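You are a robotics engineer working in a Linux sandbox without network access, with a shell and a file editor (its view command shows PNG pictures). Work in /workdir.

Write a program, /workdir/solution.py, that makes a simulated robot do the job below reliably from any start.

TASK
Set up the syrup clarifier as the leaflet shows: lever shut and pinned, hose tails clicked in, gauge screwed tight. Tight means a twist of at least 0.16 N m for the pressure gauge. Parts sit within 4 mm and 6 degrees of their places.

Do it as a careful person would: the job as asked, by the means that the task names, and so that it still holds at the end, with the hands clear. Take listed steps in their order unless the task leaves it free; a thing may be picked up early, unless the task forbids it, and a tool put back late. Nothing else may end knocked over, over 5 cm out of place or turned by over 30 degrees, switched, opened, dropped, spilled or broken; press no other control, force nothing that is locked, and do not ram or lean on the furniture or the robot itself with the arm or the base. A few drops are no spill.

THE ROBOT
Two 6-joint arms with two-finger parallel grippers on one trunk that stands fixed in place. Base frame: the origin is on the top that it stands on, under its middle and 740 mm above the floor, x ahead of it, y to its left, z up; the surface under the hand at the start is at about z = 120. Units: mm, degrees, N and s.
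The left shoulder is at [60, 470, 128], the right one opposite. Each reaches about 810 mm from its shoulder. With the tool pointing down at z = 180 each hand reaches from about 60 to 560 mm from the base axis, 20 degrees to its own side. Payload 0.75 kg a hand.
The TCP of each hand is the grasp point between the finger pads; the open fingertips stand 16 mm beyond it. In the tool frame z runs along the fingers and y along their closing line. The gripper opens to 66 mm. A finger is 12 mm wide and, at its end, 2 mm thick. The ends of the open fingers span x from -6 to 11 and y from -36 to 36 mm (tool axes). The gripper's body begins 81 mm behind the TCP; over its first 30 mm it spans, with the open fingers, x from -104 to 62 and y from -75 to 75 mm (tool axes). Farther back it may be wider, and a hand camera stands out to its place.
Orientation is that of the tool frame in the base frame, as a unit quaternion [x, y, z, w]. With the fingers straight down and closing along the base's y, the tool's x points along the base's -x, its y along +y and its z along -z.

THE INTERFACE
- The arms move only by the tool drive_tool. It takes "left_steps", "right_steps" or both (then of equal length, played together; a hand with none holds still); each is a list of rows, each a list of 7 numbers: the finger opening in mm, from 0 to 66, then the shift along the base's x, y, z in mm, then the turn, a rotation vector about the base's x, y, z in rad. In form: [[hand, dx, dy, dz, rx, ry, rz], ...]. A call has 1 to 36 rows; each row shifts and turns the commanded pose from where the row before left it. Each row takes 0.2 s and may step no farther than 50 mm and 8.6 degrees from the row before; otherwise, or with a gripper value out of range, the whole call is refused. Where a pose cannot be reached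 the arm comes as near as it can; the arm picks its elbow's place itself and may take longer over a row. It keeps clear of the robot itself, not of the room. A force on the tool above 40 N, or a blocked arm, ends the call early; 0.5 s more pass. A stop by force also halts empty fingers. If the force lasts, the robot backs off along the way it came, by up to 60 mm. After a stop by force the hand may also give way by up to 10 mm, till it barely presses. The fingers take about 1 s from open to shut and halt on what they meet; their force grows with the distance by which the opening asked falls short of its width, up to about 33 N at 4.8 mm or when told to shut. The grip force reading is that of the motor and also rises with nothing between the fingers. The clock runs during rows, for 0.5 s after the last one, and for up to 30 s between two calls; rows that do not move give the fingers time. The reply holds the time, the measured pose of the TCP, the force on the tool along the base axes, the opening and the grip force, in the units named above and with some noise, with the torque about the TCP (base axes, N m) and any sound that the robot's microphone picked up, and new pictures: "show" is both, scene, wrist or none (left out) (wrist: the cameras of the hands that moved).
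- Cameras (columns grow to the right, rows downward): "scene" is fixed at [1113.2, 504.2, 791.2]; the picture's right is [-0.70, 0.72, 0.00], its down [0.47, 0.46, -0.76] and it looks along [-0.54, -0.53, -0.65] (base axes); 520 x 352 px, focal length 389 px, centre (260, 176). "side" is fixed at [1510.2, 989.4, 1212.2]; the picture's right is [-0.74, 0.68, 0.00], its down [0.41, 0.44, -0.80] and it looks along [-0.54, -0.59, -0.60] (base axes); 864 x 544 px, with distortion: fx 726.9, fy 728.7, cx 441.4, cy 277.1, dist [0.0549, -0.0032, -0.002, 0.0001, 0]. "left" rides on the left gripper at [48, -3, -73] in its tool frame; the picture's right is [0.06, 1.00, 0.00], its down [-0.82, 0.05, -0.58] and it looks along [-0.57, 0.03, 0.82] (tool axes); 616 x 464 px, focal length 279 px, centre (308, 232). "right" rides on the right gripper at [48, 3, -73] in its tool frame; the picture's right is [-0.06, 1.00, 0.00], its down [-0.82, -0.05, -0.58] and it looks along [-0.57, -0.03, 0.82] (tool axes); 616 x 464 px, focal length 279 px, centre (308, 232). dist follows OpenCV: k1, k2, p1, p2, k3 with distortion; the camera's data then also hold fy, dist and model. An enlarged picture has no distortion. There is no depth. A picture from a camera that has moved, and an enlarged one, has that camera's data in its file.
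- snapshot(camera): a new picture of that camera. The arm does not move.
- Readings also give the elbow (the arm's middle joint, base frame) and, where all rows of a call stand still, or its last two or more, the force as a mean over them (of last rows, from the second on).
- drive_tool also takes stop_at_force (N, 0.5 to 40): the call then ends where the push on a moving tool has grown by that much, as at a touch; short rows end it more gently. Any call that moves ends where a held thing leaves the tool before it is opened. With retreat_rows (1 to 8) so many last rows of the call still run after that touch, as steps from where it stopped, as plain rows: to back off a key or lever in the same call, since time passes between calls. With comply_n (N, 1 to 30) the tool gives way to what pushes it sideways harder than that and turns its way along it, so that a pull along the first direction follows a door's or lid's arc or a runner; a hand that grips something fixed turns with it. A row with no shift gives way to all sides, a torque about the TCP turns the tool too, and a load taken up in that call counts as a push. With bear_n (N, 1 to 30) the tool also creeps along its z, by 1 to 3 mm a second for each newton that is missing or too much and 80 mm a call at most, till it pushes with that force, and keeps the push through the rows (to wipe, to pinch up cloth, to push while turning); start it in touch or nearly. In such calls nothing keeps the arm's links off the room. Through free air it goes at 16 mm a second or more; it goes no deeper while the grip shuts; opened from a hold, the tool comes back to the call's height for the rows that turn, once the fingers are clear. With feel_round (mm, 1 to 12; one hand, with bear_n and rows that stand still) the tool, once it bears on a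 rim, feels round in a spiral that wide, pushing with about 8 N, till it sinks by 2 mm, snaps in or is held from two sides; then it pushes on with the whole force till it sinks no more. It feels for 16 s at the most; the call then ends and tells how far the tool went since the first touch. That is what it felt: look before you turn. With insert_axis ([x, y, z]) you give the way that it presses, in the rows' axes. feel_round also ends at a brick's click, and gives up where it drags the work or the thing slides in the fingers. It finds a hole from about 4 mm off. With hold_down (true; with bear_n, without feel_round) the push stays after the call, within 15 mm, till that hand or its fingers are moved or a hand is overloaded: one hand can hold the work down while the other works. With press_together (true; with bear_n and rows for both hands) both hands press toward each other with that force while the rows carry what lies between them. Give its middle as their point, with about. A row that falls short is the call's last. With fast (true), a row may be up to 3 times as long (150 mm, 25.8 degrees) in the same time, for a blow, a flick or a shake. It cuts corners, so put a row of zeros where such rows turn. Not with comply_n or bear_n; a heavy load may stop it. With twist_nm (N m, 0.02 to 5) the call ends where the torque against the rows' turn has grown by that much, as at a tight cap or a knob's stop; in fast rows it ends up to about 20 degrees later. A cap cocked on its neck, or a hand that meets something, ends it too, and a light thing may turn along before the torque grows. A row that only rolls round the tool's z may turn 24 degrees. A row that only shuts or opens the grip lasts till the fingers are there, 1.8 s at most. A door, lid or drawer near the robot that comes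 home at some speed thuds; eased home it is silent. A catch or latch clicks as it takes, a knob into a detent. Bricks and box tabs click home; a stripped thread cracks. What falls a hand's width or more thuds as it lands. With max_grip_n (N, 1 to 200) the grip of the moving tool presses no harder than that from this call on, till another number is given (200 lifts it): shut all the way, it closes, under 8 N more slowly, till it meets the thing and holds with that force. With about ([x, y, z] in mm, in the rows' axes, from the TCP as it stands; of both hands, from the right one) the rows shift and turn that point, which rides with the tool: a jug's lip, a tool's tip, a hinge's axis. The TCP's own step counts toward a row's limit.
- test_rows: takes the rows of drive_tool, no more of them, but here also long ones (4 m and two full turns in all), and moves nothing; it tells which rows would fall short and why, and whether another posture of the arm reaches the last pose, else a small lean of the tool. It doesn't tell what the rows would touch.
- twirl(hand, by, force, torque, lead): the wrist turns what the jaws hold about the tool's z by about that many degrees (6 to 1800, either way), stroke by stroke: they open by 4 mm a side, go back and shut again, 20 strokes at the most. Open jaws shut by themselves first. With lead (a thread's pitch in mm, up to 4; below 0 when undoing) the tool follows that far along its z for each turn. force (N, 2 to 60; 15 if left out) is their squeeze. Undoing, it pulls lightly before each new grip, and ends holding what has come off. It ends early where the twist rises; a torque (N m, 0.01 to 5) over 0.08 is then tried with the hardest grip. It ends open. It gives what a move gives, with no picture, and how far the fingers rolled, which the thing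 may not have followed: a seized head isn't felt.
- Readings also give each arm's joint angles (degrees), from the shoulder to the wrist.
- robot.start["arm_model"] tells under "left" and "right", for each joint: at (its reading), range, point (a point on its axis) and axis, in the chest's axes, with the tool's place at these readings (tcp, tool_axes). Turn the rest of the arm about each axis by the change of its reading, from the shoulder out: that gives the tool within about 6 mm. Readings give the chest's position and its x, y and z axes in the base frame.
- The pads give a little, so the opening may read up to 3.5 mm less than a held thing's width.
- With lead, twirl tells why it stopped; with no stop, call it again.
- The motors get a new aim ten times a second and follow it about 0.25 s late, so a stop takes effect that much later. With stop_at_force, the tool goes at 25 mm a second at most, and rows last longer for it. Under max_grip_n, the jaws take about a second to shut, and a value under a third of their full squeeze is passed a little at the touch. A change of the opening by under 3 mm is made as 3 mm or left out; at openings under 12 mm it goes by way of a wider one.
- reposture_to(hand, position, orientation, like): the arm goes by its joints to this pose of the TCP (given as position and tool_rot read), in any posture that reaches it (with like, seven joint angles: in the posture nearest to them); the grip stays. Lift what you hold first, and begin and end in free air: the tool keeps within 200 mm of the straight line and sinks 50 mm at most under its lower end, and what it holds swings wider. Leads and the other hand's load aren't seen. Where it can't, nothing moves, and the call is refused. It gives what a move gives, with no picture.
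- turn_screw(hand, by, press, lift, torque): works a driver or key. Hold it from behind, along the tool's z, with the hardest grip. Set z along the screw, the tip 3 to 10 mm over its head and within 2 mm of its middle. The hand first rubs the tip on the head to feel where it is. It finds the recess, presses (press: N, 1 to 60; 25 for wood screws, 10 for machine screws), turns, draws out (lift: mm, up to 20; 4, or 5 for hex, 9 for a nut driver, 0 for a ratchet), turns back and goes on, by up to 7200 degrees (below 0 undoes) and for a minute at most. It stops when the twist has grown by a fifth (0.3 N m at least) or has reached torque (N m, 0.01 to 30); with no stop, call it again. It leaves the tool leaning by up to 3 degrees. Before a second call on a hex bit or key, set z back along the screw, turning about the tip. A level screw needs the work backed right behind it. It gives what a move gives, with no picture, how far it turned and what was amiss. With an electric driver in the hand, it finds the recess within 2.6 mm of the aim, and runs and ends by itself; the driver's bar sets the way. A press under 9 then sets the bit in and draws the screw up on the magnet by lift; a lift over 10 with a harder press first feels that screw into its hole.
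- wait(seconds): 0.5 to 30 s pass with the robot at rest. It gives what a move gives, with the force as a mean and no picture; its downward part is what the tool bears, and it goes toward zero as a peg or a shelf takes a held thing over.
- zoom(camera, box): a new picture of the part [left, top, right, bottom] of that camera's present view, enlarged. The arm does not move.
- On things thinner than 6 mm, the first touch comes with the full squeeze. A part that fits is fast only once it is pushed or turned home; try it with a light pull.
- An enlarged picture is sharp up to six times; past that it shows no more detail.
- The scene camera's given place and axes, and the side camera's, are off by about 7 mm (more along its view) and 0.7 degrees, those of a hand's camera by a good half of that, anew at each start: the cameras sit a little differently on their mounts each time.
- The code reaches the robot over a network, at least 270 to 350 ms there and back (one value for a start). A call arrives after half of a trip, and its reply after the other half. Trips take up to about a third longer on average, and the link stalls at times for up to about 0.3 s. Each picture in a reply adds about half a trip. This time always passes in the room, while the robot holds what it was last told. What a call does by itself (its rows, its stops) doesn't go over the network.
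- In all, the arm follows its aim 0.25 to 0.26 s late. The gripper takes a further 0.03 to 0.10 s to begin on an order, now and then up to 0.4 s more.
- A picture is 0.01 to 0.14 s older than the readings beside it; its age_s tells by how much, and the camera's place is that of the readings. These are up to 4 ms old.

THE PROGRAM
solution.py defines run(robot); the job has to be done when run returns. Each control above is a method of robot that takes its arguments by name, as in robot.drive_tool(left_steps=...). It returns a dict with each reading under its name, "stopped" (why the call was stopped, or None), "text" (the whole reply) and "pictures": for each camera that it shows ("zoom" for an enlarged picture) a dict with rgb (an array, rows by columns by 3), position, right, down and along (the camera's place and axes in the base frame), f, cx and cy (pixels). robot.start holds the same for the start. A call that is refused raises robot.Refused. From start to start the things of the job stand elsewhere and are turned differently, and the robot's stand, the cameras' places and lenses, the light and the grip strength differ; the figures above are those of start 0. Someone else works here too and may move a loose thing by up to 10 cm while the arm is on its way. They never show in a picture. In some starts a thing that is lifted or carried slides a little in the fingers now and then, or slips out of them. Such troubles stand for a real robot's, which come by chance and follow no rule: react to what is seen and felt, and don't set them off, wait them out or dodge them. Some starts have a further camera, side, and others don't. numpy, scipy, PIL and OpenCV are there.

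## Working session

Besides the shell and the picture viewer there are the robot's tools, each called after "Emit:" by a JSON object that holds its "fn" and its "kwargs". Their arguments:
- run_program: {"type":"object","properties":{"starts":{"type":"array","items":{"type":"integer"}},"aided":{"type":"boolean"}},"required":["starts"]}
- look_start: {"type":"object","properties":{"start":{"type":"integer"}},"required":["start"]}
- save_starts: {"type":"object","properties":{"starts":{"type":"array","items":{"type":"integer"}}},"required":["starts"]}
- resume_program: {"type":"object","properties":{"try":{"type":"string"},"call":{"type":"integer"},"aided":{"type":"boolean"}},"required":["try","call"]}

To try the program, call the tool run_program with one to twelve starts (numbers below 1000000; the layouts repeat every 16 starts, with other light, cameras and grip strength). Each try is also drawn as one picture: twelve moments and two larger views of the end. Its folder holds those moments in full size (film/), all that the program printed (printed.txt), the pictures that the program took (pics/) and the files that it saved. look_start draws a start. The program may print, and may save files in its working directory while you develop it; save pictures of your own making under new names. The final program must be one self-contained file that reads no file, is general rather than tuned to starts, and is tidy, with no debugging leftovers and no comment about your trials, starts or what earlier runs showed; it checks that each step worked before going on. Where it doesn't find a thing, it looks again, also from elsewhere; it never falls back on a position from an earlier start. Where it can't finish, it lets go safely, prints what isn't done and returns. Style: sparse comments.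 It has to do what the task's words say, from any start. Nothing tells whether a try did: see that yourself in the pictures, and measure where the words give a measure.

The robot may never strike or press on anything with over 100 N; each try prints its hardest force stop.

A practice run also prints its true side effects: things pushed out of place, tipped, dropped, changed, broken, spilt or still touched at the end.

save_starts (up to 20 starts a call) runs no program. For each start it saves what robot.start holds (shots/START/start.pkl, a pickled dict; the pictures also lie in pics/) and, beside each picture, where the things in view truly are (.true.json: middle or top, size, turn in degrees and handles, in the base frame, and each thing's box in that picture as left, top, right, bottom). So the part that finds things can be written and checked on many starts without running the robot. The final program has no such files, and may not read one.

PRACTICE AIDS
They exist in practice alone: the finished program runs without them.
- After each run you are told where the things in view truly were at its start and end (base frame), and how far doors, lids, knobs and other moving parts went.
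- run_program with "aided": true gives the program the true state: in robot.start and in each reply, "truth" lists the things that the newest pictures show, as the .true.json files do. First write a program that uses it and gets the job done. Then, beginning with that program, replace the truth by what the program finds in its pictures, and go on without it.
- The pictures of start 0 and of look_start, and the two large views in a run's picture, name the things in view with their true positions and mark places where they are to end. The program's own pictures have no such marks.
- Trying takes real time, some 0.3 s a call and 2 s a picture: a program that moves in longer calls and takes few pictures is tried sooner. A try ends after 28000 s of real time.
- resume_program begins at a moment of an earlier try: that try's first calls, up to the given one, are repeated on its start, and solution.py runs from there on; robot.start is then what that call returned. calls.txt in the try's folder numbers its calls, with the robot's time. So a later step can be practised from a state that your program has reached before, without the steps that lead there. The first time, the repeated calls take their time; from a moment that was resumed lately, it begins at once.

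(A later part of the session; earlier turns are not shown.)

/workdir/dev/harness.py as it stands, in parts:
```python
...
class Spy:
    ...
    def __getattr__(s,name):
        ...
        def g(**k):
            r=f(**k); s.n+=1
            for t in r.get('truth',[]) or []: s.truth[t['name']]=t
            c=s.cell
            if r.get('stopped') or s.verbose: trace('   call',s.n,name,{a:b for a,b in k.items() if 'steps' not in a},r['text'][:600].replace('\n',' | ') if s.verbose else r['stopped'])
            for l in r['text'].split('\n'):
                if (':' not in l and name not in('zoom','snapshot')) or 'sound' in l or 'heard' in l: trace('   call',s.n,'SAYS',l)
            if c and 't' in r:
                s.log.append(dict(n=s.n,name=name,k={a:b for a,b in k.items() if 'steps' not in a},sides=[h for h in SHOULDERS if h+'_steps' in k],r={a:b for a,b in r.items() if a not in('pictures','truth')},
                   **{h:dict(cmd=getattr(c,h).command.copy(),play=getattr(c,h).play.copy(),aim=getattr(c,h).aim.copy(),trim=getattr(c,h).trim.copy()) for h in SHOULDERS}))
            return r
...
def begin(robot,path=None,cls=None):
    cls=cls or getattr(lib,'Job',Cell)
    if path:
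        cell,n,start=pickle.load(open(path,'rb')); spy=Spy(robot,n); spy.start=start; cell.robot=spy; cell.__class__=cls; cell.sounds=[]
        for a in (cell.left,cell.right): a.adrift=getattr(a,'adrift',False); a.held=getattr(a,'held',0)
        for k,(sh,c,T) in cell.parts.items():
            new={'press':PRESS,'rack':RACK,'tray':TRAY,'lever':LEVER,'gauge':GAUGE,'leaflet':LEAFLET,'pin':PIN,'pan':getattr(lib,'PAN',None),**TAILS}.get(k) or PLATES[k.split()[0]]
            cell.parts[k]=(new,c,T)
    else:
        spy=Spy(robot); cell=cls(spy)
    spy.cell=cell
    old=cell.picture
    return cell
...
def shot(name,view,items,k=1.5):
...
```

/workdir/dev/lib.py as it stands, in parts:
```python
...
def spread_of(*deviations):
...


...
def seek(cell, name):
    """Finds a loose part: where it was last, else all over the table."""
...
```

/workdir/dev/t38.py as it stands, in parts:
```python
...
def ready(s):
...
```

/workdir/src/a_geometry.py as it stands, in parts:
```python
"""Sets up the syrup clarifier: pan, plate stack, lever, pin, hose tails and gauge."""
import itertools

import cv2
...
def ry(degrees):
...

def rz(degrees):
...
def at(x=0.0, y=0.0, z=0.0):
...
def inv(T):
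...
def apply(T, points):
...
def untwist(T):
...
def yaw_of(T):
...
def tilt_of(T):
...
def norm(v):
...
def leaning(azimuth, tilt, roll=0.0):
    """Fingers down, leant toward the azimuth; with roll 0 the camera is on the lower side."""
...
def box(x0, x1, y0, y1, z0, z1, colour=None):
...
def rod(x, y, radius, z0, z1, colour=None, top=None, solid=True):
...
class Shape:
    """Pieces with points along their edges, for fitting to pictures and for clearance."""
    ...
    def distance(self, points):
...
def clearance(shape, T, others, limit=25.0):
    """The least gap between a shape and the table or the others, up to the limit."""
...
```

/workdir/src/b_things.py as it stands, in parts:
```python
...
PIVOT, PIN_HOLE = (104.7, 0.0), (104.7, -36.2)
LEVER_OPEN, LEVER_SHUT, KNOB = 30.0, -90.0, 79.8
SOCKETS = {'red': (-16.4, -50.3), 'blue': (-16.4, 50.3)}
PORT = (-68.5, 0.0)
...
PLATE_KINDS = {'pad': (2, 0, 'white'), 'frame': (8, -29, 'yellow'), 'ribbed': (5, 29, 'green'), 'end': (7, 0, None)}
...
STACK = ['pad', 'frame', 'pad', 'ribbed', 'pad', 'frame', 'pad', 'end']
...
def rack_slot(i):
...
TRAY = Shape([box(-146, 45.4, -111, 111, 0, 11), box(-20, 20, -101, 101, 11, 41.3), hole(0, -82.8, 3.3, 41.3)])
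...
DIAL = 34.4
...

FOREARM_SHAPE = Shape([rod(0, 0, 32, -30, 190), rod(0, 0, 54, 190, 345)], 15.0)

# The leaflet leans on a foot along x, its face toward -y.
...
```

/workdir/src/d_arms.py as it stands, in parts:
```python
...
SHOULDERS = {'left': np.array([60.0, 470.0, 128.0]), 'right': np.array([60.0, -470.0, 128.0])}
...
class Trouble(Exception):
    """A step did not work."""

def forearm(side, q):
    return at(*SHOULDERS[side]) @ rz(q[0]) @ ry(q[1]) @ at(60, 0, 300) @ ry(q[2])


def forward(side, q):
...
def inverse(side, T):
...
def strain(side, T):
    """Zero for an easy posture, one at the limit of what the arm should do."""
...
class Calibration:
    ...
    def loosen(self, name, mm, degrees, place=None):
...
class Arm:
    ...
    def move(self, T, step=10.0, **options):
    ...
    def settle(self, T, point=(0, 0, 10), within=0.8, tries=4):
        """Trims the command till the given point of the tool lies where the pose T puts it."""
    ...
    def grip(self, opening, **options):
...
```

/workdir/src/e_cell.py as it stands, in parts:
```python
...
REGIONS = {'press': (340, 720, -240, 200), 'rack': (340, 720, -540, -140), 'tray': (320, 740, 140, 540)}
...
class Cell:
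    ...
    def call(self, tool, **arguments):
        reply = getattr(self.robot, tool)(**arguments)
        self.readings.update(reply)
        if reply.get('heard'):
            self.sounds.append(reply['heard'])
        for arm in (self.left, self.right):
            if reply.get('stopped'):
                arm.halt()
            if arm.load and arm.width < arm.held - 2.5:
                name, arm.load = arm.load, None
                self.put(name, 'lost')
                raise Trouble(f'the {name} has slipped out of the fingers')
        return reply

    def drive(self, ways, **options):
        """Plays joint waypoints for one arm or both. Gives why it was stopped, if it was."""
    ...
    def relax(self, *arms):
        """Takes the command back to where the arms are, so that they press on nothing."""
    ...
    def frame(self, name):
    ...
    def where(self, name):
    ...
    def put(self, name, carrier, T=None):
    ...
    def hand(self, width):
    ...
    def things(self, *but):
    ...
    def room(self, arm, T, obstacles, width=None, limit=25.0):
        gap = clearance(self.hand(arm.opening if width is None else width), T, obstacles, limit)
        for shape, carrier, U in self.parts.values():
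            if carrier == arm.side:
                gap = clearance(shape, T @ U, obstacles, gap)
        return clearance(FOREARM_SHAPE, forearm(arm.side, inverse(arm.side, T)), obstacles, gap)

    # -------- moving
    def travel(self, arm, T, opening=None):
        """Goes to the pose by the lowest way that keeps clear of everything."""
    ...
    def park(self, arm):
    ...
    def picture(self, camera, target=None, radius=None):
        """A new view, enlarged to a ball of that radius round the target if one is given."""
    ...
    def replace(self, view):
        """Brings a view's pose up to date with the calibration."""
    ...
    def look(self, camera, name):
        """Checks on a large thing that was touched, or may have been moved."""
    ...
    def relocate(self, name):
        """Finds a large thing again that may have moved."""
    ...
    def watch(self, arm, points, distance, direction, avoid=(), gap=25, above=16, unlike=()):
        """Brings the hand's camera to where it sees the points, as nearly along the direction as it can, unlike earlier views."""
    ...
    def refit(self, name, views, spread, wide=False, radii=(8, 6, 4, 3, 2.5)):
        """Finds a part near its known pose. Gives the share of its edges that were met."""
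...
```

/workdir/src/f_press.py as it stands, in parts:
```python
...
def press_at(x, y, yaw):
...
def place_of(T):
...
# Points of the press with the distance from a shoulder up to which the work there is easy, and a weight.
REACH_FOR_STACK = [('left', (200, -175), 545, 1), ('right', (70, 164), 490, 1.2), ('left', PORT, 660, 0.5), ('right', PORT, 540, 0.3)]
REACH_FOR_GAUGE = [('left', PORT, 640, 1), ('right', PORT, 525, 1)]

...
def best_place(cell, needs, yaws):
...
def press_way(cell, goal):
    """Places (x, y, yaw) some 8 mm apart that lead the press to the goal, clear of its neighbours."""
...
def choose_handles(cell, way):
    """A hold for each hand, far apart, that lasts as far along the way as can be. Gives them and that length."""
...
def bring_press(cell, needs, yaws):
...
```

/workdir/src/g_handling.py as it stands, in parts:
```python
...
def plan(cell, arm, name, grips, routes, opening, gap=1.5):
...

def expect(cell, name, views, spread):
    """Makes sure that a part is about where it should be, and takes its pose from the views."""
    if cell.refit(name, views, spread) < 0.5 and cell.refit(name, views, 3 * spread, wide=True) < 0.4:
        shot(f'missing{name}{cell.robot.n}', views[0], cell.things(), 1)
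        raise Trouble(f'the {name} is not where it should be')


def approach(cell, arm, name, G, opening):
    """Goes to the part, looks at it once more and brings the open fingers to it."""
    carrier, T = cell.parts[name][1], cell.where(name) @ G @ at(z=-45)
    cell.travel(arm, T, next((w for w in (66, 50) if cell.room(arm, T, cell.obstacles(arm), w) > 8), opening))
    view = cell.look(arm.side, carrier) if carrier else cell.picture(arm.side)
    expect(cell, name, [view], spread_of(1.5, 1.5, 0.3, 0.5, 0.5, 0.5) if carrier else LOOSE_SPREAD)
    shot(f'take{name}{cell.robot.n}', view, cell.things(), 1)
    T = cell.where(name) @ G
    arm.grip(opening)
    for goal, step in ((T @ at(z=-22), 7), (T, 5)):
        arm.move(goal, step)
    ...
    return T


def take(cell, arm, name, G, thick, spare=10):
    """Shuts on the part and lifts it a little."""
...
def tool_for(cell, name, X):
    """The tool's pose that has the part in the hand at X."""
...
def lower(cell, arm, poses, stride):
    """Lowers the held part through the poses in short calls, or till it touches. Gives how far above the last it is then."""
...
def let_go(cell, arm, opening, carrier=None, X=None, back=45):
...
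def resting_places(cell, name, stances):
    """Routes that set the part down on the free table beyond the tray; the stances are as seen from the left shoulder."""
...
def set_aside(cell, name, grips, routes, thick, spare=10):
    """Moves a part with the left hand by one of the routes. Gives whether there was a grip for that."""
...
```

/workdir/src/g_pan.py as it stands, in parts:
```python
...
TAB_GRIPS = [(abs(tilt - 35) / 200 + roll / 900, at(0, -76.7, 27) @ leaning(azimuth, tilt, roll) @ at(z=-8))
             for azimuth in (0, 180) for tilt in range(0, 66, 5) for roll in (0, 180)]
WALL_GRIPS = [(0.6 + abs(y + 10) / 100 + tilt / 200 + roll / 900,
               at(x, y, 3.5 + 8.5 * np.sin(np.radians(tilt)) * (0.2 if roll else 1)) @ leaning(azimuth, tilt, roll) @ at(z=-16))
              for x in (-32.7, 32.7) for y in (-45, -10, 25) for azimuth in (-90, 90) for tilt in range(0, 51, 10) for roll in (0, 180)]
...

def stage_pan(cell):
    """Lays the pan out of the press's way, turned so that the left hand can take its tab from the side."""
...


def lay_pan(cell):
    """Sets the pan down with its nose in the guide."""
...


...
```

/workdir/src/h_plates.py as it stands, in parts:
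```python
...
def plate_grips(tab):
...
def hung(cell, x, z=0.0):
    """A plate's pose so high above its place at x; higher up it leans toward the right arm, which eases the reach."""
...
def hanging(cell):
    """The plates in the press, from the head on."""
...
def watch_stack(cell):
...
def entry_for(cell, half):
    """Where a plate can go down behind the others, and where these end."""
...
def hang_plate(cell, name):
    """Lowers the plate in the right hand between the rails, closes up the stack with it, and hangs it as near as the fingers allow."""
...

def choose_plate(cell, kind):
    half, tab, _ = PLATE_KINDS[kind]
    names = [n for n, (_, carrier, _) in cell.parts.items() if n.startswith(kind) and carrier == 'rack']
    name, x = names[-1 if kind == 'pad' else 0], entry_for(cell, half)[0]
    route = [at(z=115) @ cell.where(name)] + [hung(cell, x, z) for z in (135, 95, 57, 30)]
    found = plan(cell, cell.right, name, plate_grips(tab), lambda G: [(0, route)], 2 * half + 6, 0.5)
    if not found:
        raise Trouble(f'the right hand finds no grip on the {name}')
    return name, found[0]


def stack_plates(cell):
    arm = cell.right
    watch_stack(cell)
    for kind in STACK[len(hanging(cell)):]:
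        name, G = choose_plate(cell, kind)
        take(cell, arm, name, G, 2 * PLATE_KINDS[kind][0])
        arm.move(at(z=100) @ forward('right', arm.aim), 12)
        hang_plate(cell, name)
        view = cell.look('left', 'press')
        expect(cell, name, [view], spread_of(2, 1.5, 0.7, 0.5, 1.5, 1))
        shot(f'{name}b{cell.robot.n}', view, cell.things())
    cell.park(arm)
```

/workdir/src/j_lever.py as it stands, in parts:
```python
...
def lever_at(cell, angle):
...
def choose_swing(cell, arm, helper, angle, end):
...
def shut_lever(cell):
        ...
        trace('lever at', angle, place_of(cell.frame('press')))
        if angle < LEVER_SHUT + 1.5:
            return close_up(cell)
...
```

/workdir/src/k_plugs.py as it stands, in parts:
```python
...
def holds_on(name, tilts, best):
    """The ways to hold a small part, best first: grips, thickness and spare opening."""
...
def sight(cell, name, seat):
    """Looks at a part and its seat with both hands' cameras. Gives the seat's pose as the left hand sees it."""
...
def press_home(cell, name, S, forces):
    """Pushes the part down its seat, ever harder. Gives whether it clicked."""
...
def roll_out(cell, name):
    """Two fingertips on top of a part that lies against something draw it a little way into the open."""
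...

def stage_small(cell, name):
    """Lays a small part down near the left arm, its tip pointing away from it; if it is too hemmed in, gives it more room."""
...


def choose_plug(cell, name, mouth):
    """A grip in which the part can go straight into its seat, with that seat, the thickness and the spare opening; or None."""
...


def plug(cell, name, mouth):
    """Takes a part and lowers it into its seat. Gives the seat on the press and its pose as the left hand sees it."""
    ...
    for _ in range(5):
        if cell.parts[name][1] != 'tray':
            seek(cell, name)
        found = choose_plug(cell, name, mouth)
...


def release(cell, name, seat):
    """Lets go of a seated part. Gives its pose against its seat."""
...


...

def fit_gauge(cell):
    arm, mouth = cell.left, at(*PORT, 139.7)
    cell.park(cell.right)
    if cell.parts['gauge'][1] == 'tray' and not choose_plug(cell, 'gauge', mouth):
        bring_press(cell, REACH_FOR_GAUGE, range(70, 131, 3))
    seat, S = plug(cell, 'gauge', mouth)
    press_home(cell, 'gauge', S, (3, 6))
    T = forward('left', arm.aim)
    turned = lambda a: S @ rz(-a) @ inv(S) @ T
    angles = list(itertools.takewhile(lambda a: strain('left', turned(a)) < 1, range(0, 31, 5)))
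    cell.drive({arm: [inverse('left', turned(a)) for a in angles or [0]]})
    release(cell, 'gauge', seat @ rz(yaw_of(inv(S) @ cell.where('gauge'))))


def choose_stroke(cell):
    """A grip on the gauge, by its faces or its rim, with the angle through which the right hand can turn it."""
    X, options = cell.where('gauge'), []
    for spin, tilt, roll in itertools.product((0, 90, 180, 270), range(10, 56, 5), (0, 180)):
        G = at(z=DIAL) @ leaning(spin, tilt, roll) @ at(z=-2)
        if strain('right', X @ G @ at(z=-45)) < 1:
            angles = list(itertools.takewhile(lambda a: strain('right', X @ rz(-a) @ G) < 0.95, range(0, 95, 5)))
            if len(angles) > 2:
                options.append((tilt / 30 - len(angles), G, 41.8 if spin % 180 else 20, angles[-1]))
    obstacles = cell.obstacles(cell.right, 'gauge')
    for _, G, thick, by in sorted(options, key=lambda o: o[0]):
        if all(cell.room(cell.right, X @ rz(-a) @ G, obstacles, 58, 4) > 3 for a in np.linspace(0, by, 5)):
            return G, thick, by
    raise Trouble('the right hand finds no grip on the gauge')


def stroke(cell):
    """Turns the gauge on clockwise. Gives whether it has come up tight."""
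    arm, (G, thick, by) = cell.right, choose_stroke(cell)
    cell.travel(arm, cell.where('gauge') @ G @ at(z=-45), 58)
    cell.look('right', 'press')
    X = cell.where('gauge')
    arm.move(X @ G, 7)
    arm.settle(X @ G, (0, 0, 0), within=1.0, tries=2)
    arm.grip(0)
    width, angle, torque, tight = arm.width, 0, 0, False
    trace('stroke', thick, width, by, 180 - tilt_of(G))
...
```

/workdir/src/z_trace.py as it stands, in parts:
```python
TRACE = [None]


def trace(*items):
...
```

```bash
cd /workdir && python3 - <<'EOF'
def sub(p,old,new,count=1):
    s=open(p).read(); assert old in s,(p,old); open(p,'w').write(s.replace(old,new))
def between(p,a,b,new):
    s=open(p).read(); i=s.index(a); j=s.index(b,i) if b else len(s); open(p,'w').write(s[:i]+new+s[j:])

sub('src/b_things.py',"FOREARM_SHAPE = Shape([rod(0, 0, 32, -30, 190), rod(0, 0, 54, 190, 345)], 15.0)\n",
 "UPPER_ARM_SHAPE = Shape([rod(0, 0, 32, 60, 320)], 10.0)\nFOREARM_SHAPE = Shape([rod(0, 0, 32, -30, 190), rod(0, 0, 54, 190, 345)], 15.0)\n")
sub('src/d_arms.py',"""def forearm(side, q):
    return at(*SHOULDERS[side]) @ rz(q[0]) @ ry(q[1]) @ at(60, 0, 300) @ ry(q[2])
""","""def upper_arm(side, q):
    return at(*SHOULDERS[side]) @ rz(q[0]) @ ry(q[1])


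def forearm(side, q):
    return upper_arm(side, q) @ at(60, 0, 300) @ ry(q[2])
""")
sub('src/e_cell.py',"""        return clearance(FOREARM_SHAPE, forearm(arm.side, inverse(arm.side, T)), obstacles, gap)
""","""        q = inverse(arm.side, T)
        gap = clearance(UPPER_ARM_SHAPE, upper_arm(arm.side, q), obstacles, gap)
        return clearance(FOREARM_SHAPE, forearm(arm.side, q), obstacles, gap)
""")
sub('src/e_cell.py',"if arm.load and arm.width < arm.held - 2.5:","if arm.load and arm.width < max(arm.held - 3.5, 0.5 * arm.held - 0.4):")
sub('src/f_press.py',"('left', PORT, 660, 0.5), ('right', PORT, 540, 0.3)]","('right', (174, 40), 675, 1),\n                   ('left', PORT, 660, 0.5), ('right', PORT, 540, 0.3)]")
sub('src/j_lever.py',"if angle < LEVER_SHUT + 1.5:","if angle < LEVER_SHUT + 2.2:")

between('src/k_plugs.py','def fit_gauge(',None,'''def fit_gauge(cell):
    mouth = at(*PORT, 139.7)
    cell.park(cell.right)
    if cell.parts['gauge'][1] == 'tray' and not choose_plug(cell, 'gauge', mouth):
        bring_press(cell, REACH_FOR_GAUGE, range(70, 131, 3))
    seat, S = plug(cell, 'gauge', mouth)
    press_home(cell, 'gauge', S, (3, 6))
    release(cell, 'gauge', seat, 4)


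def choose_sweep(cell):
    """The right hand's poses on the gauge, by their azimuth on the press, with the range through which it can turn clockwise."""
    obstacles, azimuths, options = cell.obstacles(cell.right, 'gauge'), np.arange(360, -360, -10), []
    for tilt, roll in itertools.product(range(10, 56, 5), (0, 180)):
        def pose(a, tilt=tilt, roll=roll):
            return cell.frame('press') @ at(*PORT, 140.7 + DIAL) @ leaning(a, tilt, roll) @ at(z=-2)

        efforts = np.array([max(strain('right', pose(a) @ at(z=z)) for z in (0, -40)) for a in azimuths[:36]] * 2)
        options += [(efforts[i:i + 10].max() + tilt / 60, pose, azimuths[i]) for i in range(36) if efforts[i:i + 10].max() < 1]
    for _, pose, first in sorted(options, key=lambda o: o[0]):
        if all(cell.room(cell.right, pose(a), obstacles, 58, 4) > 3 for a in range(first, first - 91, -15)):
            return pose, first, first - 90
    raise Trouble('the right hand finds no grip on the gauge')


def stroke(cell, pose, azimuth, end):
    """Shuts on the gauge, turns it on clockwise and opens. Gives whether it has come up tight."""
    arm, torque, tight = cell.right, 0, False
    felt = lambda: azimuth + yaw_of(arm.pose @ inv(pose(azimuth)))
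    if arm.grip(0) < 15:
        arm.grip(58)
        raise Trouble('the fingers missed the gauge')
    start = felt()
    while azimuth > end and not tight:
        way = np.linspace(azimuth, max(end, azimuth - (1.5 if torque > 0.18 else 15)), 4)[1:]
        stopped = cell.drive({arm: [inverse('right', pose(a)) for a in way]})
        azimuth, torque = way[-1], cell.readings['right_moment'][2]
        tight = torque > 0.42 and felt() - azimuth > 1
        trace('   turn', azimuth, felt(), np.array(cell.readings['right_moment']), arm.force, arm.width, cell.sounds)
        if stopped:
            break
    cell.put('gauge', 'press', cell.where('gauge') @ rz(felt() - start))
    if torque > 0.18:
        cell.relax(arm)
    arm.grip(58)
    return tight


def tighten_gauge(cell):
    arm, tight = cell.right, False
    cell.park(cell.left)
    pose, first, end = choose_sweep(cell)
    square = lambda: first - (first + 5 - yaw_of(cell.parts['gauge'][2])) % 90 + 5
    for _ in range(8):
        cell.travel(arm, pose(square()) @ at(z=-45), 58)
        expect(cell, 'gauge', [cell.look('right', 'press')], spread_of(0.5, 0.5, 1.5, 1, 1, 5))
        X = cell.parts['gauge'][2]
        trace('gauge', untwist(inv(at(*PORT, 139.7)) @ X), tight)
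        if tight and X[2, 3] < 139.7 + 1.3:
            return cell.park(arm)
        cell.put('gauge', 'press', cell.frame('press') @ at(*PORT, X[2, 3]) @ rz(yaw_of(X)))
        arm.move(pose(square()), 7)
        arm.settle(pose(square()), (0, 0, 0), within=1.0, tries=2)
        for turn_no in range(4):
            if turn_no:
                cell.drive({arm: [inverse('right', pose(a)) for a in np.linspace(end, square(), 13)[1:]]})
            tight = stroke(cell, pose, square(), end)
            if tight:
                break
        let_go(cell, arm, 58)
    raise Trouble('the gauge does not come up tight')


''')
between('src/k_plugs.py','def release(','def fit_gauge(','''def release(cell, name, seat, proud):
    """Lets go of a seated part, and makes sure that it stands no more than so proud."""
    cell.relax(cell.left)
    let_go(cell, cell.left, cell.left.width + 13, 'press', cell.frame('press') @ seat)
    X = inv(sight(cell, name, seat)) @ cell.where(name)
    trace('seated', name, untwist(X))
    cell.put(name, 'press', cell.frame('press') @ seat @ X)
    if X[2, 3] > proud or norm(X[:2, 3]) > 3 or tilt_of(X) > 6:
        raise Trouble(f'the {name} is not home')
    cell.put(name, 'press', cell.frame('press') @ seat @ at(z=max(0, X[2, 3])) @ rz(yaw_of(X)))


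def fit_pin(cell):
    seat, S = plug(cell, 'pin', at(*apply(cell.parts['lever'][2], (36.2, 0, 139))))
    lower(cell, cell.left, [S], 3)
    press_home(cell, 'pin', S, (4, 8))
    release(cell, 'pin', seat, 1.5)


def fit_tail(cell, colour):
    seat, S = plug(cell, colour, at(*SOCKETS[colour], 142))
    clicked = press_home(cell, colour, S, range(6, 42, 5))
    trace('clicked', clicked)
    release(cell, colour, seat, 1.5 if clicked else 0.5)


''')
sub('src/k_plugs.py',"""        if cell.parts[name][1] != 'tray':
            seek(cell, name)""","""        if cell.parts[name][1] not in ('tray', 'press'):
            seek(cell, name)""")
between('src/k_plugs.py','def stage_small(','def choose_plug(','''def lying_places(cell, name):
    """Routes that lay a small part down near the left arm, its tip pointing away from it, best first."""
    spins = (90, 270) if name == 'gauge' else range(0, 360, 15)
    stances = [rz(yaw) @ at(z=cell.parts[name][0].high[1]) @ ry(-90) @ rz(spin) for yaw in (-30, 0, 30) for spin in spins]

    def cost(Y):
        return abs(norm(Y[:2, 3] - SHOULDERS['left'][:2]) - 480) / 200 + max(0, 160 - norm(Y[:3, 3] - cell.where('pan')[:3, 3])) / 100

    return sorted(((cost(route[-1]), route) for route in resting_places(cell, name, stances)), key=lambda r: r[0])[:144]


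def stage_small(cell, name):
    """Lays a small part down where it is easy to take; one that is too hemmed in is only given more room."""
    routes = lying_places(cell, name)
    if not any(set_aside(cell, name, grips, routes, *sizes) for grips, *sizes in holds_on(name, range(40, 141, 10), 90)):
        roll_out(cell, name)


''')
between('src/g_handling.py','def expect(','def approach(','''def expect(cell, name, views, spread):
    """Makes sure that a part is about where it should be, and takes its pose from the views."""
    if cell.refit(name, views, spread) < 0.5 and cell.refit(name, views, 3 * spread, wide=True) < 0.4:
        shot(f'missing{name}{cell.robot.n}', views[0], cell.things(), 1)
        if cell.parts[name][1] not in SHOULDERS:
            cell.put(name, None)
        raise Trouble(f'the {name} is not where it should be')


''')
between('src/h_plates.py','def choose_plate(',None,'''def choose_plate(cell, kind):
    """The next plate of that kind, and a grip on it; one that has left the rack comes first."""
    half, tab, _ = PLATE_KINDS[kind]
    names = [n for n, (_, carrier, _) in cell.parts.items() if n.startswith(kind) and carrier != 'press']
    name, x = names[-1 if kind == 'pad' else 0], entry_for(cell, half)[0]
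    if cell.parts[name][1] != 'rack':
        seek_plate(cell, name)
    route = [at(z=115) @ cell.where(name)] + [hung(cell, x, z) for z in (135, 95, 57, 30)]
    found = plan(cell, cell.right, name, plate_grips(tab), lambda G: [(0, route)], 2 * half + 6, 0.5)
    if not found:
        raise Trouble(f'the right hand finds no grip on the {name}')
    return name, found[0]


def seek_plate(cell, name):
    last, slot = cell.where(name), cell.frame('rack') @ rack_slot(int(name[-1]))
    cell.put(name, 'lost')
    for T in (last, slot):
        cell.watch(cell.right, apply(T, [(0, 0, 0), (0, 0, 20)]), 240, (0.3, 0.3, -1))
        view = cell.picture('right')
        cell.put(name, None, T)
        shot(f'seek{name}{cell.robot.n}', view, cell.things(), 1)
        if cell.refit(name, [view], spread_of(6, 4, 4, 4, 4, 4), wide=True) > 0.5:
            return
        cell.put(name, 'lost')
    raise Trouble(f'the {name} is not to be found')


def stack_plates(cell):
    arm = cell.right
    watch_stack(cell)
    for kind in STACK[len(hanging(cell)):]:
        name, G = choose_plate(cell, kind)
        take(cell, arm, name, G, 2 * PLATE_KINDS[kind][0])
        arm.move(at(z=100) @ forward('right', arm.aim), 16)
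        hang_plate(cell, name)
        view = cell.look('left', 'press')
        expect(cell, name, [view], spread_of(2, 1.5, 0.7, 0.5, 1.5, 1))
        shot(f'{name}b{cell.robot.n}', view, cell.things())
        X = inv(hung(cell, 0)) @ cell.where(name)
        if X[2, 3] > 3 or tilt_of(X) > 7:
            cell.put(name, None)
            raise Trouble(f'the {name} does not hang on the rails')
    cell.park(arm)


''')
open('src/m_job.py','w').write('''# ---------------------------------------------------------------- the job


def clear_table(cell):
    """Finds the pin so as not to knock it away, and takes the pan out of the press's way."""
    if cell.parts['pin'][1] == 'lost':
        with contextlib.suppress(Trouble):
            seek(cell, 'pin')
    stage_pan(cell)


def place_press(cell):
    way = press_way(cell, best_place(cell, REACH_FOR_STACK, STACK_YAWS))
    lane = Shape([box(-110, 190, -100, 90, -30, 150), box(-20, 170, -270, -100, -30, 150)], 10)
    for _ in range(3):
        if cell.parts['pin'][1] is None and any(lane.distance(apply(inv(press_at(*p)) @ cell.where('pin'), [(0, 0, 0)])) < 20 for p in way[::3]):
            seek(cell, 'pin')
            stage_small(cell, 'pin')
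    cell.park(cell.left)
    bring_press(cell, REACH_FOR_STACK, STACK_YAWS)


def put_down(cell, arm):
    """Gets rid of what the hand holds: a plate goes back into the rack, other parts onto the free table."""
    name = arm.load
    if arm is cell.right:
        slot = cell.frame('rack') @ rack_slot(int(name[-1]))
        routes, carrier = [[at(z=125) @ slot, slot]], 'rack'
    else:
        routes, carrier = [route for _, route in (pan_places(cell) if name == 'pan' else lying_places(cell, name))], None
    obstacles = cell.obstacles(arm)

    def trouble(route):
        T = tool_for(cell, name, route[-1])
        return max(0.5, strain(arm.side, T)) - min(0, clearance(cell.hand(arm.width + 8), T, obstacles, 1))

    above, Y = min(routes, key=trouble)
    cell.travel(arm, tool_for(cell, name, above))
    lower(cell, arm, [at(z=-1) @ Y], 8)
    let_go(cell, arm, arm.width + 10, carrier, Y)


def withdraw(cell):
    """Frees both hands and takes them out of the way."""
    arms = sorted((cell.left, cell.right), key=lambda arm: bool(arm.load))
    for arm in arms:
        with contextlib.suppress(Trouble, cell.robot.Refused):
            cell.relax(arm)
            if arm.load:
                arm.move(at(z=np.clip(270 if arm is cell.right else 200, None, None) * 0 + 40) @ arm.pose)
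                put_down(cell, arm)
            elif cell.room(arm, arm.pose, cell.obstacles(arm), arm.width) < 15:
                let_go(cell, arm, min(66, arm.width + 10))
        with contextlib.suppress(Trouble, cell.robot.Refused):
            cell.park(arm)


STEPS = [('finding the press, the rack and the tray', Cell.survey, 3),
         ('clearing the table', clear_table, 5),
         ('bringing the press within reach', place_press, 4),
         ('sliding the drip pan in', slide_pan, 6),
         ('hanging the plates', stack_plates, 8),
         ('shutting the lever', shut_lever, 3),
         ('pinning the lever', fit_pin, 6),
         ('clicking the red tail in', lambda cell: fit_tail(cell, 'red'), 6),
         ('clicking the blue tail in', lambda cell: fit_tail(cell, 'blue'), 6),
         ('setting the gauge in', fit_gauge, 6),
         ('screwing the gauge tight', tighten_gauge, 3)]


def attempt(cell, what, step, tries):
    for again in range(tries):
        try:
            for name in REGIONS if again and step is not Cell.survey else ():
                cell.relocate(name)
            step(cell)
            return True
        except (Trouble, cell.robot.Refused) as trouble:
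            print(f'While {what}: {trouble}.')
            trace('TROUBLE', what, trouble, cell.robot.n)
            withdraw(cell)
    return False


def work(cell, first=0):
    for i, (what, step, tries) in list(enumerate(STEPS))[first:]:
        if not attempt(cell, what, step, tries):
            print('Not done:', '; '.join(what for what, _, _ in STEPS[i:]))
            return
        trace('DONE', i, what, cell.robot.n, cell.readings['t'])
        CHECKPOINT[0](cell, str(i))
    withdraw(cell)


'''.replace("at(z=np.clip(270 if arm is cell.right else 200, None, None) * 0 + 40) @ arm.pose","at(z=max(30, 265 - cell.where(arm.load)[2, 3]) if arm is cell.right else 35) @ arm.pose"))
sub('src/a_geometry.py',"import itertools\n","import contextlib\nimport itertools\n")
sub('src/z_trace.py',"TRACE = [None]\n","TRACE = [None]\nCHECKPOINT = [None]\n")
sub('src/f_press.py',"REACH_FOR_GAUGE =","STACK_YAWS = range(100, 131, 3)\nREACH_FOR_GAUGE =")
between('src/g_pan.py','def stage_pan(','def lay_pan(','''def pan_places(cell):
    """Routes that lay the pan out of the press's way, turned so that the left hand can take its tab from the side, best first."""
    wanted = [G @ at(z=z) for _, G in TAB_GRIPS if -0.84 < G[0, 2] < -0.7 and G[2, 0] < 0 for z in (0, -45)]
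    routes = resting_places(cell, 'pan', [rz(yaw) for yaw in range(135, 226, 15)])
    return sorted(((max(strain('left', route[-1] @ G) for G in wanted), route) for route in routes), key=lambda r: r[0])[:25]


def stage_pan(cell):
    seek(cell, 'pan')
    if not set_aside(cell, 'pan', TAB_GRIPS + WALL_GRIPS, pan_places(cell), 2):
        raise Trouble('the left hand finds no grip on the pan')


''')
s=open('dev/harness.py').read()
s=s.replace("    spy.cell=cell\n","    spy.cell=cell; lib.CHECKPOINT[0]=save\n")
s=s.replace("if (':' not in l and name not in('zoom','snapshot')) or 'sound' in l or 'heard' in l:","if (':' not in l and name not in('zoom','snapshot')) or 'sound' in l or 'heard' in l or 'slip' in l or 'slid' in l:")
open('dev/harness.py','w').write(s)
EOF
python3 dev/build.py; cd dev; cat > t42.py <<'EOF'
from t38 import *
for s in map(int,sys.argv[1:]):
    c,D=ready(s); c.parts['tray']=(TRAY,'tray',at()); c.shapes={}; out=[place_of(c.frame('press')).round()]
    c.put('lever','press',lever_at(c,30))
    for arm,helper,a,b in ((c.right,c.left,30,12),(c.left,c.right,16,-97)):
        try: G,B=choose_swing(c,arm,helper,a,b); out.append(f'{180-tilt_of(G):.0f}/{180-tilt_of(B):.0f}')
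        except Trouble as e: out.append('NOLEVER')
    c.put('lever','press',lever_at(c,-90))
    c.put('pin',None,lying_places(c,'pin')[0][1][-1])
    for name,mouth in (('pin',at(*PIN_HOLE,139)),('red',at(*SOCKETS['red'],142)),('blue',at(*SOCKETS['blue'],142)),('gauge',at(*PORT,139.7))):
        lib.TRACE[0]=io.StringIO(); f=choose_plug(c,name,mouth)
        if not f and name=='gauge':
            goal=best_place(c,REACH_FOR_GAUGE,range(70,131,3)); way=press_way(c,goal); out.append(f'MOVE {goal}')
            try: h,n=choose_handles(c,way); out.append(f'{n}/{len(way)} {[g[:3,3].round() for g,_ in h.values()]}')
            except Trouble: out.append('NOHOLD')
            c.calibration.loosen('press',0,0,press_at(*goal)); f=choose_plug(c,name,mouth)
        out.append(name+' '+(lib.TRACE[0].getvalue().split('plan '+name)[-1].split()[0]+f' {180-tilt_of(f[0]):.0f}' if f else 'NONE'))
        c.put(name,'press',c.frame('press')@mouth)
    try: pose,a,b=choose_sweep(c); out.append(f'sweep {180-tilt_of(pose(a)):.0f} {max(strain("right",pose(x)) for x in range(b,a+1,10)):.1f}')
    except Trouble: out.append('NOSWEEP')
    print(s,*out,sep=' | ',flush=True)
EOF
./par.sh t42.py
```

```text
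0 | [475.  -1. 112.] | 55/30 | 35/25 | pin 0.6 60 | red 0.53 50 | blue 0.38 50 | gauge 0.9 60 | sweep 40 0.0
1 | [421.  11. 112.] | 55/30 | 15/20 | pin 0.61 50 | red 0.29 40 | blue 0.15 40 | gauge 0.63 50 | sweep 30 0.0
2 | [442.   8. 109.] | 55/25 | 25/25 | pin 0.59 50 | red 0.38 50 | blue 0.15 40 | gauge 0.69 60 | sweep 30 0.0
3 | [496. -43. 121.] | 45/40 | 35/25 | pin 0.6 60 | red NONE | blue 0.82 60 | MOVE [442. -43.  70.] | 17/17 [array([138.,  42., 110.]), array([-74.,   0., 120.])] | gauge 0.67 60 | sweep 10 0.0
4 | [472.  -4. 112.] | 55/25 | 35/25 | pin 0.6 50 | red 0.53 50 | blue 0.38 50 | gauge 0.91 60 | sweep 40 0.0
5 | [424.   5. 109.] | 55/25 | 25/20 | pin 0.6 50 | red 0.38 50 | blue 0.15 40 | gauge 0.73 50 | sweep 25 0.0
6 | [427.   5. 109.] | 55/25 | 25/20 | pin 0.61 50 | red 0.38 50 | blue 0.15 40 | gauge 0.7 70 | sweep 25 0.0
7 | [502. -10. 118.] | 65/25 | 35/30 | pin 0.6 50 | red 0.98 50 | blue 0.54 50 | MOVE [457.   5.  70.] | 15/15 [array([138.,  42., 110.]), array([-74.,   0., 120.])] | gauge 0.28 50 | sweep 25 0.0
8 | [448.  -4. 109.] | 55/25 | 35/20 | pin 0.61 50 | red 0.36 50 | blue 0.27 40 | gauge 0.87 60 | sweep 30 0.0
9 | [487.   8. 115.] | 55/30 | 35/30 | pin 0.6 50 | red 0.55 50 | blue 0.38 50 | gauge 0.95 60 | sweep 45 0.0
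10 | [454.  -1. 109.] | 55/35 | 35/25 | pin 0.6 50 | red 0.34 50 | blue 0.28 40 | gauge 0.9 60 | sweep 30 0.0
11 | [481.  14. 112.] | 55/30 | 35/30 | pin 0.6 60 | red 0.4 50 | blue 0.38 50 | gauge 0.9 60 | sweep 45 0.0
12 | [496.   2. 115.] | 55/25 | 35/30 | pin 0.6 60 | red 0.76 50 | blue 0.37 50 | gauge 1.16 60 | sweep 45 0.0
13 | [496.  56. 130.] | 55/15 | 15/45 | pin 0.61 50 | red 0.38 50 | blue 0.36 40 | gauge 0.79 60 | sweep 55 0.8
14 | [409.   5. 109.] | 45/25 | 15/20 | pin 0.6 50 | red 0.25 40 | blue 0.15 40 | gauge 0.57 50 | sweep 25 0.0
15 | [445.  -7. 106.] | 55/35 | 35/20 | pin 0.6 60 | red 0.35 50 | blue 0.22 40 | gauge 0.85 60 | sweep 30 0.0
```

```bash
cd /workdir; ls; wc -l src/*.py; ls dev; ls runs | tail -20
```

```text
dev
notes_starts.txt
pics
runs
shots
solution.py
src
start0
   205 src/a_geometry.py
    88 src/b_things.py
   209 src/c_vision.py
   197 src/d_arms.py
   306 src/e_cell.py
   141 src/f_loose.py
   148 src/f_press.py
   122 src/g_handling.py
   116 src/g_pan.py
   131 src/h_plates.py
    94 src/j_lever.py
   258 src/k_plugs.py
    94 src/m_job.py
    18 src/z_trace.py
  2127 total
__pycache__
ba.py
build.py
cal.pkl
cal0.pkl
cal1.pkl
cal10.pkl
cal11.pkl
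cal12.pkl
cal13.pkl
cal14.pkl
cal15.pkl
cal2.pkl
cal3.pkl
cal4.pkl
cal5.pkl
cal6.pkl
cal7.pkl
cal8.pkl
cal9.pkl
dims.py
ex.py
geo.py
harness.py
kin.py
layouts.pkl
layouts.py
lib.py
meas.pkl
models0.py
mont.py
pan0.pkl
pan1.pkl
pan10.pkl
pan11.pkl
pan12.pkl
pan13.pkl
pan14.pkl
pan15.pkl
pan2.pkl
pan3.pkl
pan4.pkl
pan5.pkl
pan6.pkl
pan7.pkl
pan8.pkl
pan9.pkl
par.sh
pic.py
pin0.pkl
pin1.pkl
pin10.pkl
pin11.pkl
pin12.pkl
pin13.pkl
pin14.pkl
pin15.pkl
pin2.pkl
pin3.pkl
pin4.pkl
pin5.pkl
pin6.pkl
pin7.pkl
pin8.pkl
pin9.pkl
plot.py
press_fit.pkl
t1.py
t10.py
t11.py
t12.py
t13.py
t14.py
t15.py
t16.py
t17.py
t18.py
t19.py
t2.py
t20.py
t21.py
t22.py
t23.py
t24.py
t25.py
t26.py
t27.py
t28.py
t29.py
t3.py
t30.py
t31.py
t32.py
t33.py
t34.py
t35.py
t36.py
t37.py
t38.py
t39.py
t4.py
t40.py
t41.py
t42.py
t5.py
t6.py
t7.py
t8.py
t9.py
truth.py
026_start3
026_start4
026_start5
026_start6
026_start7
027_start10
027_start11
027_start12
027_start13
027_start14
027_start15
027_start8
027_start9
028_start0
028_start5
029_start0
030_start0
031_start0
032_start0
034_start0
```

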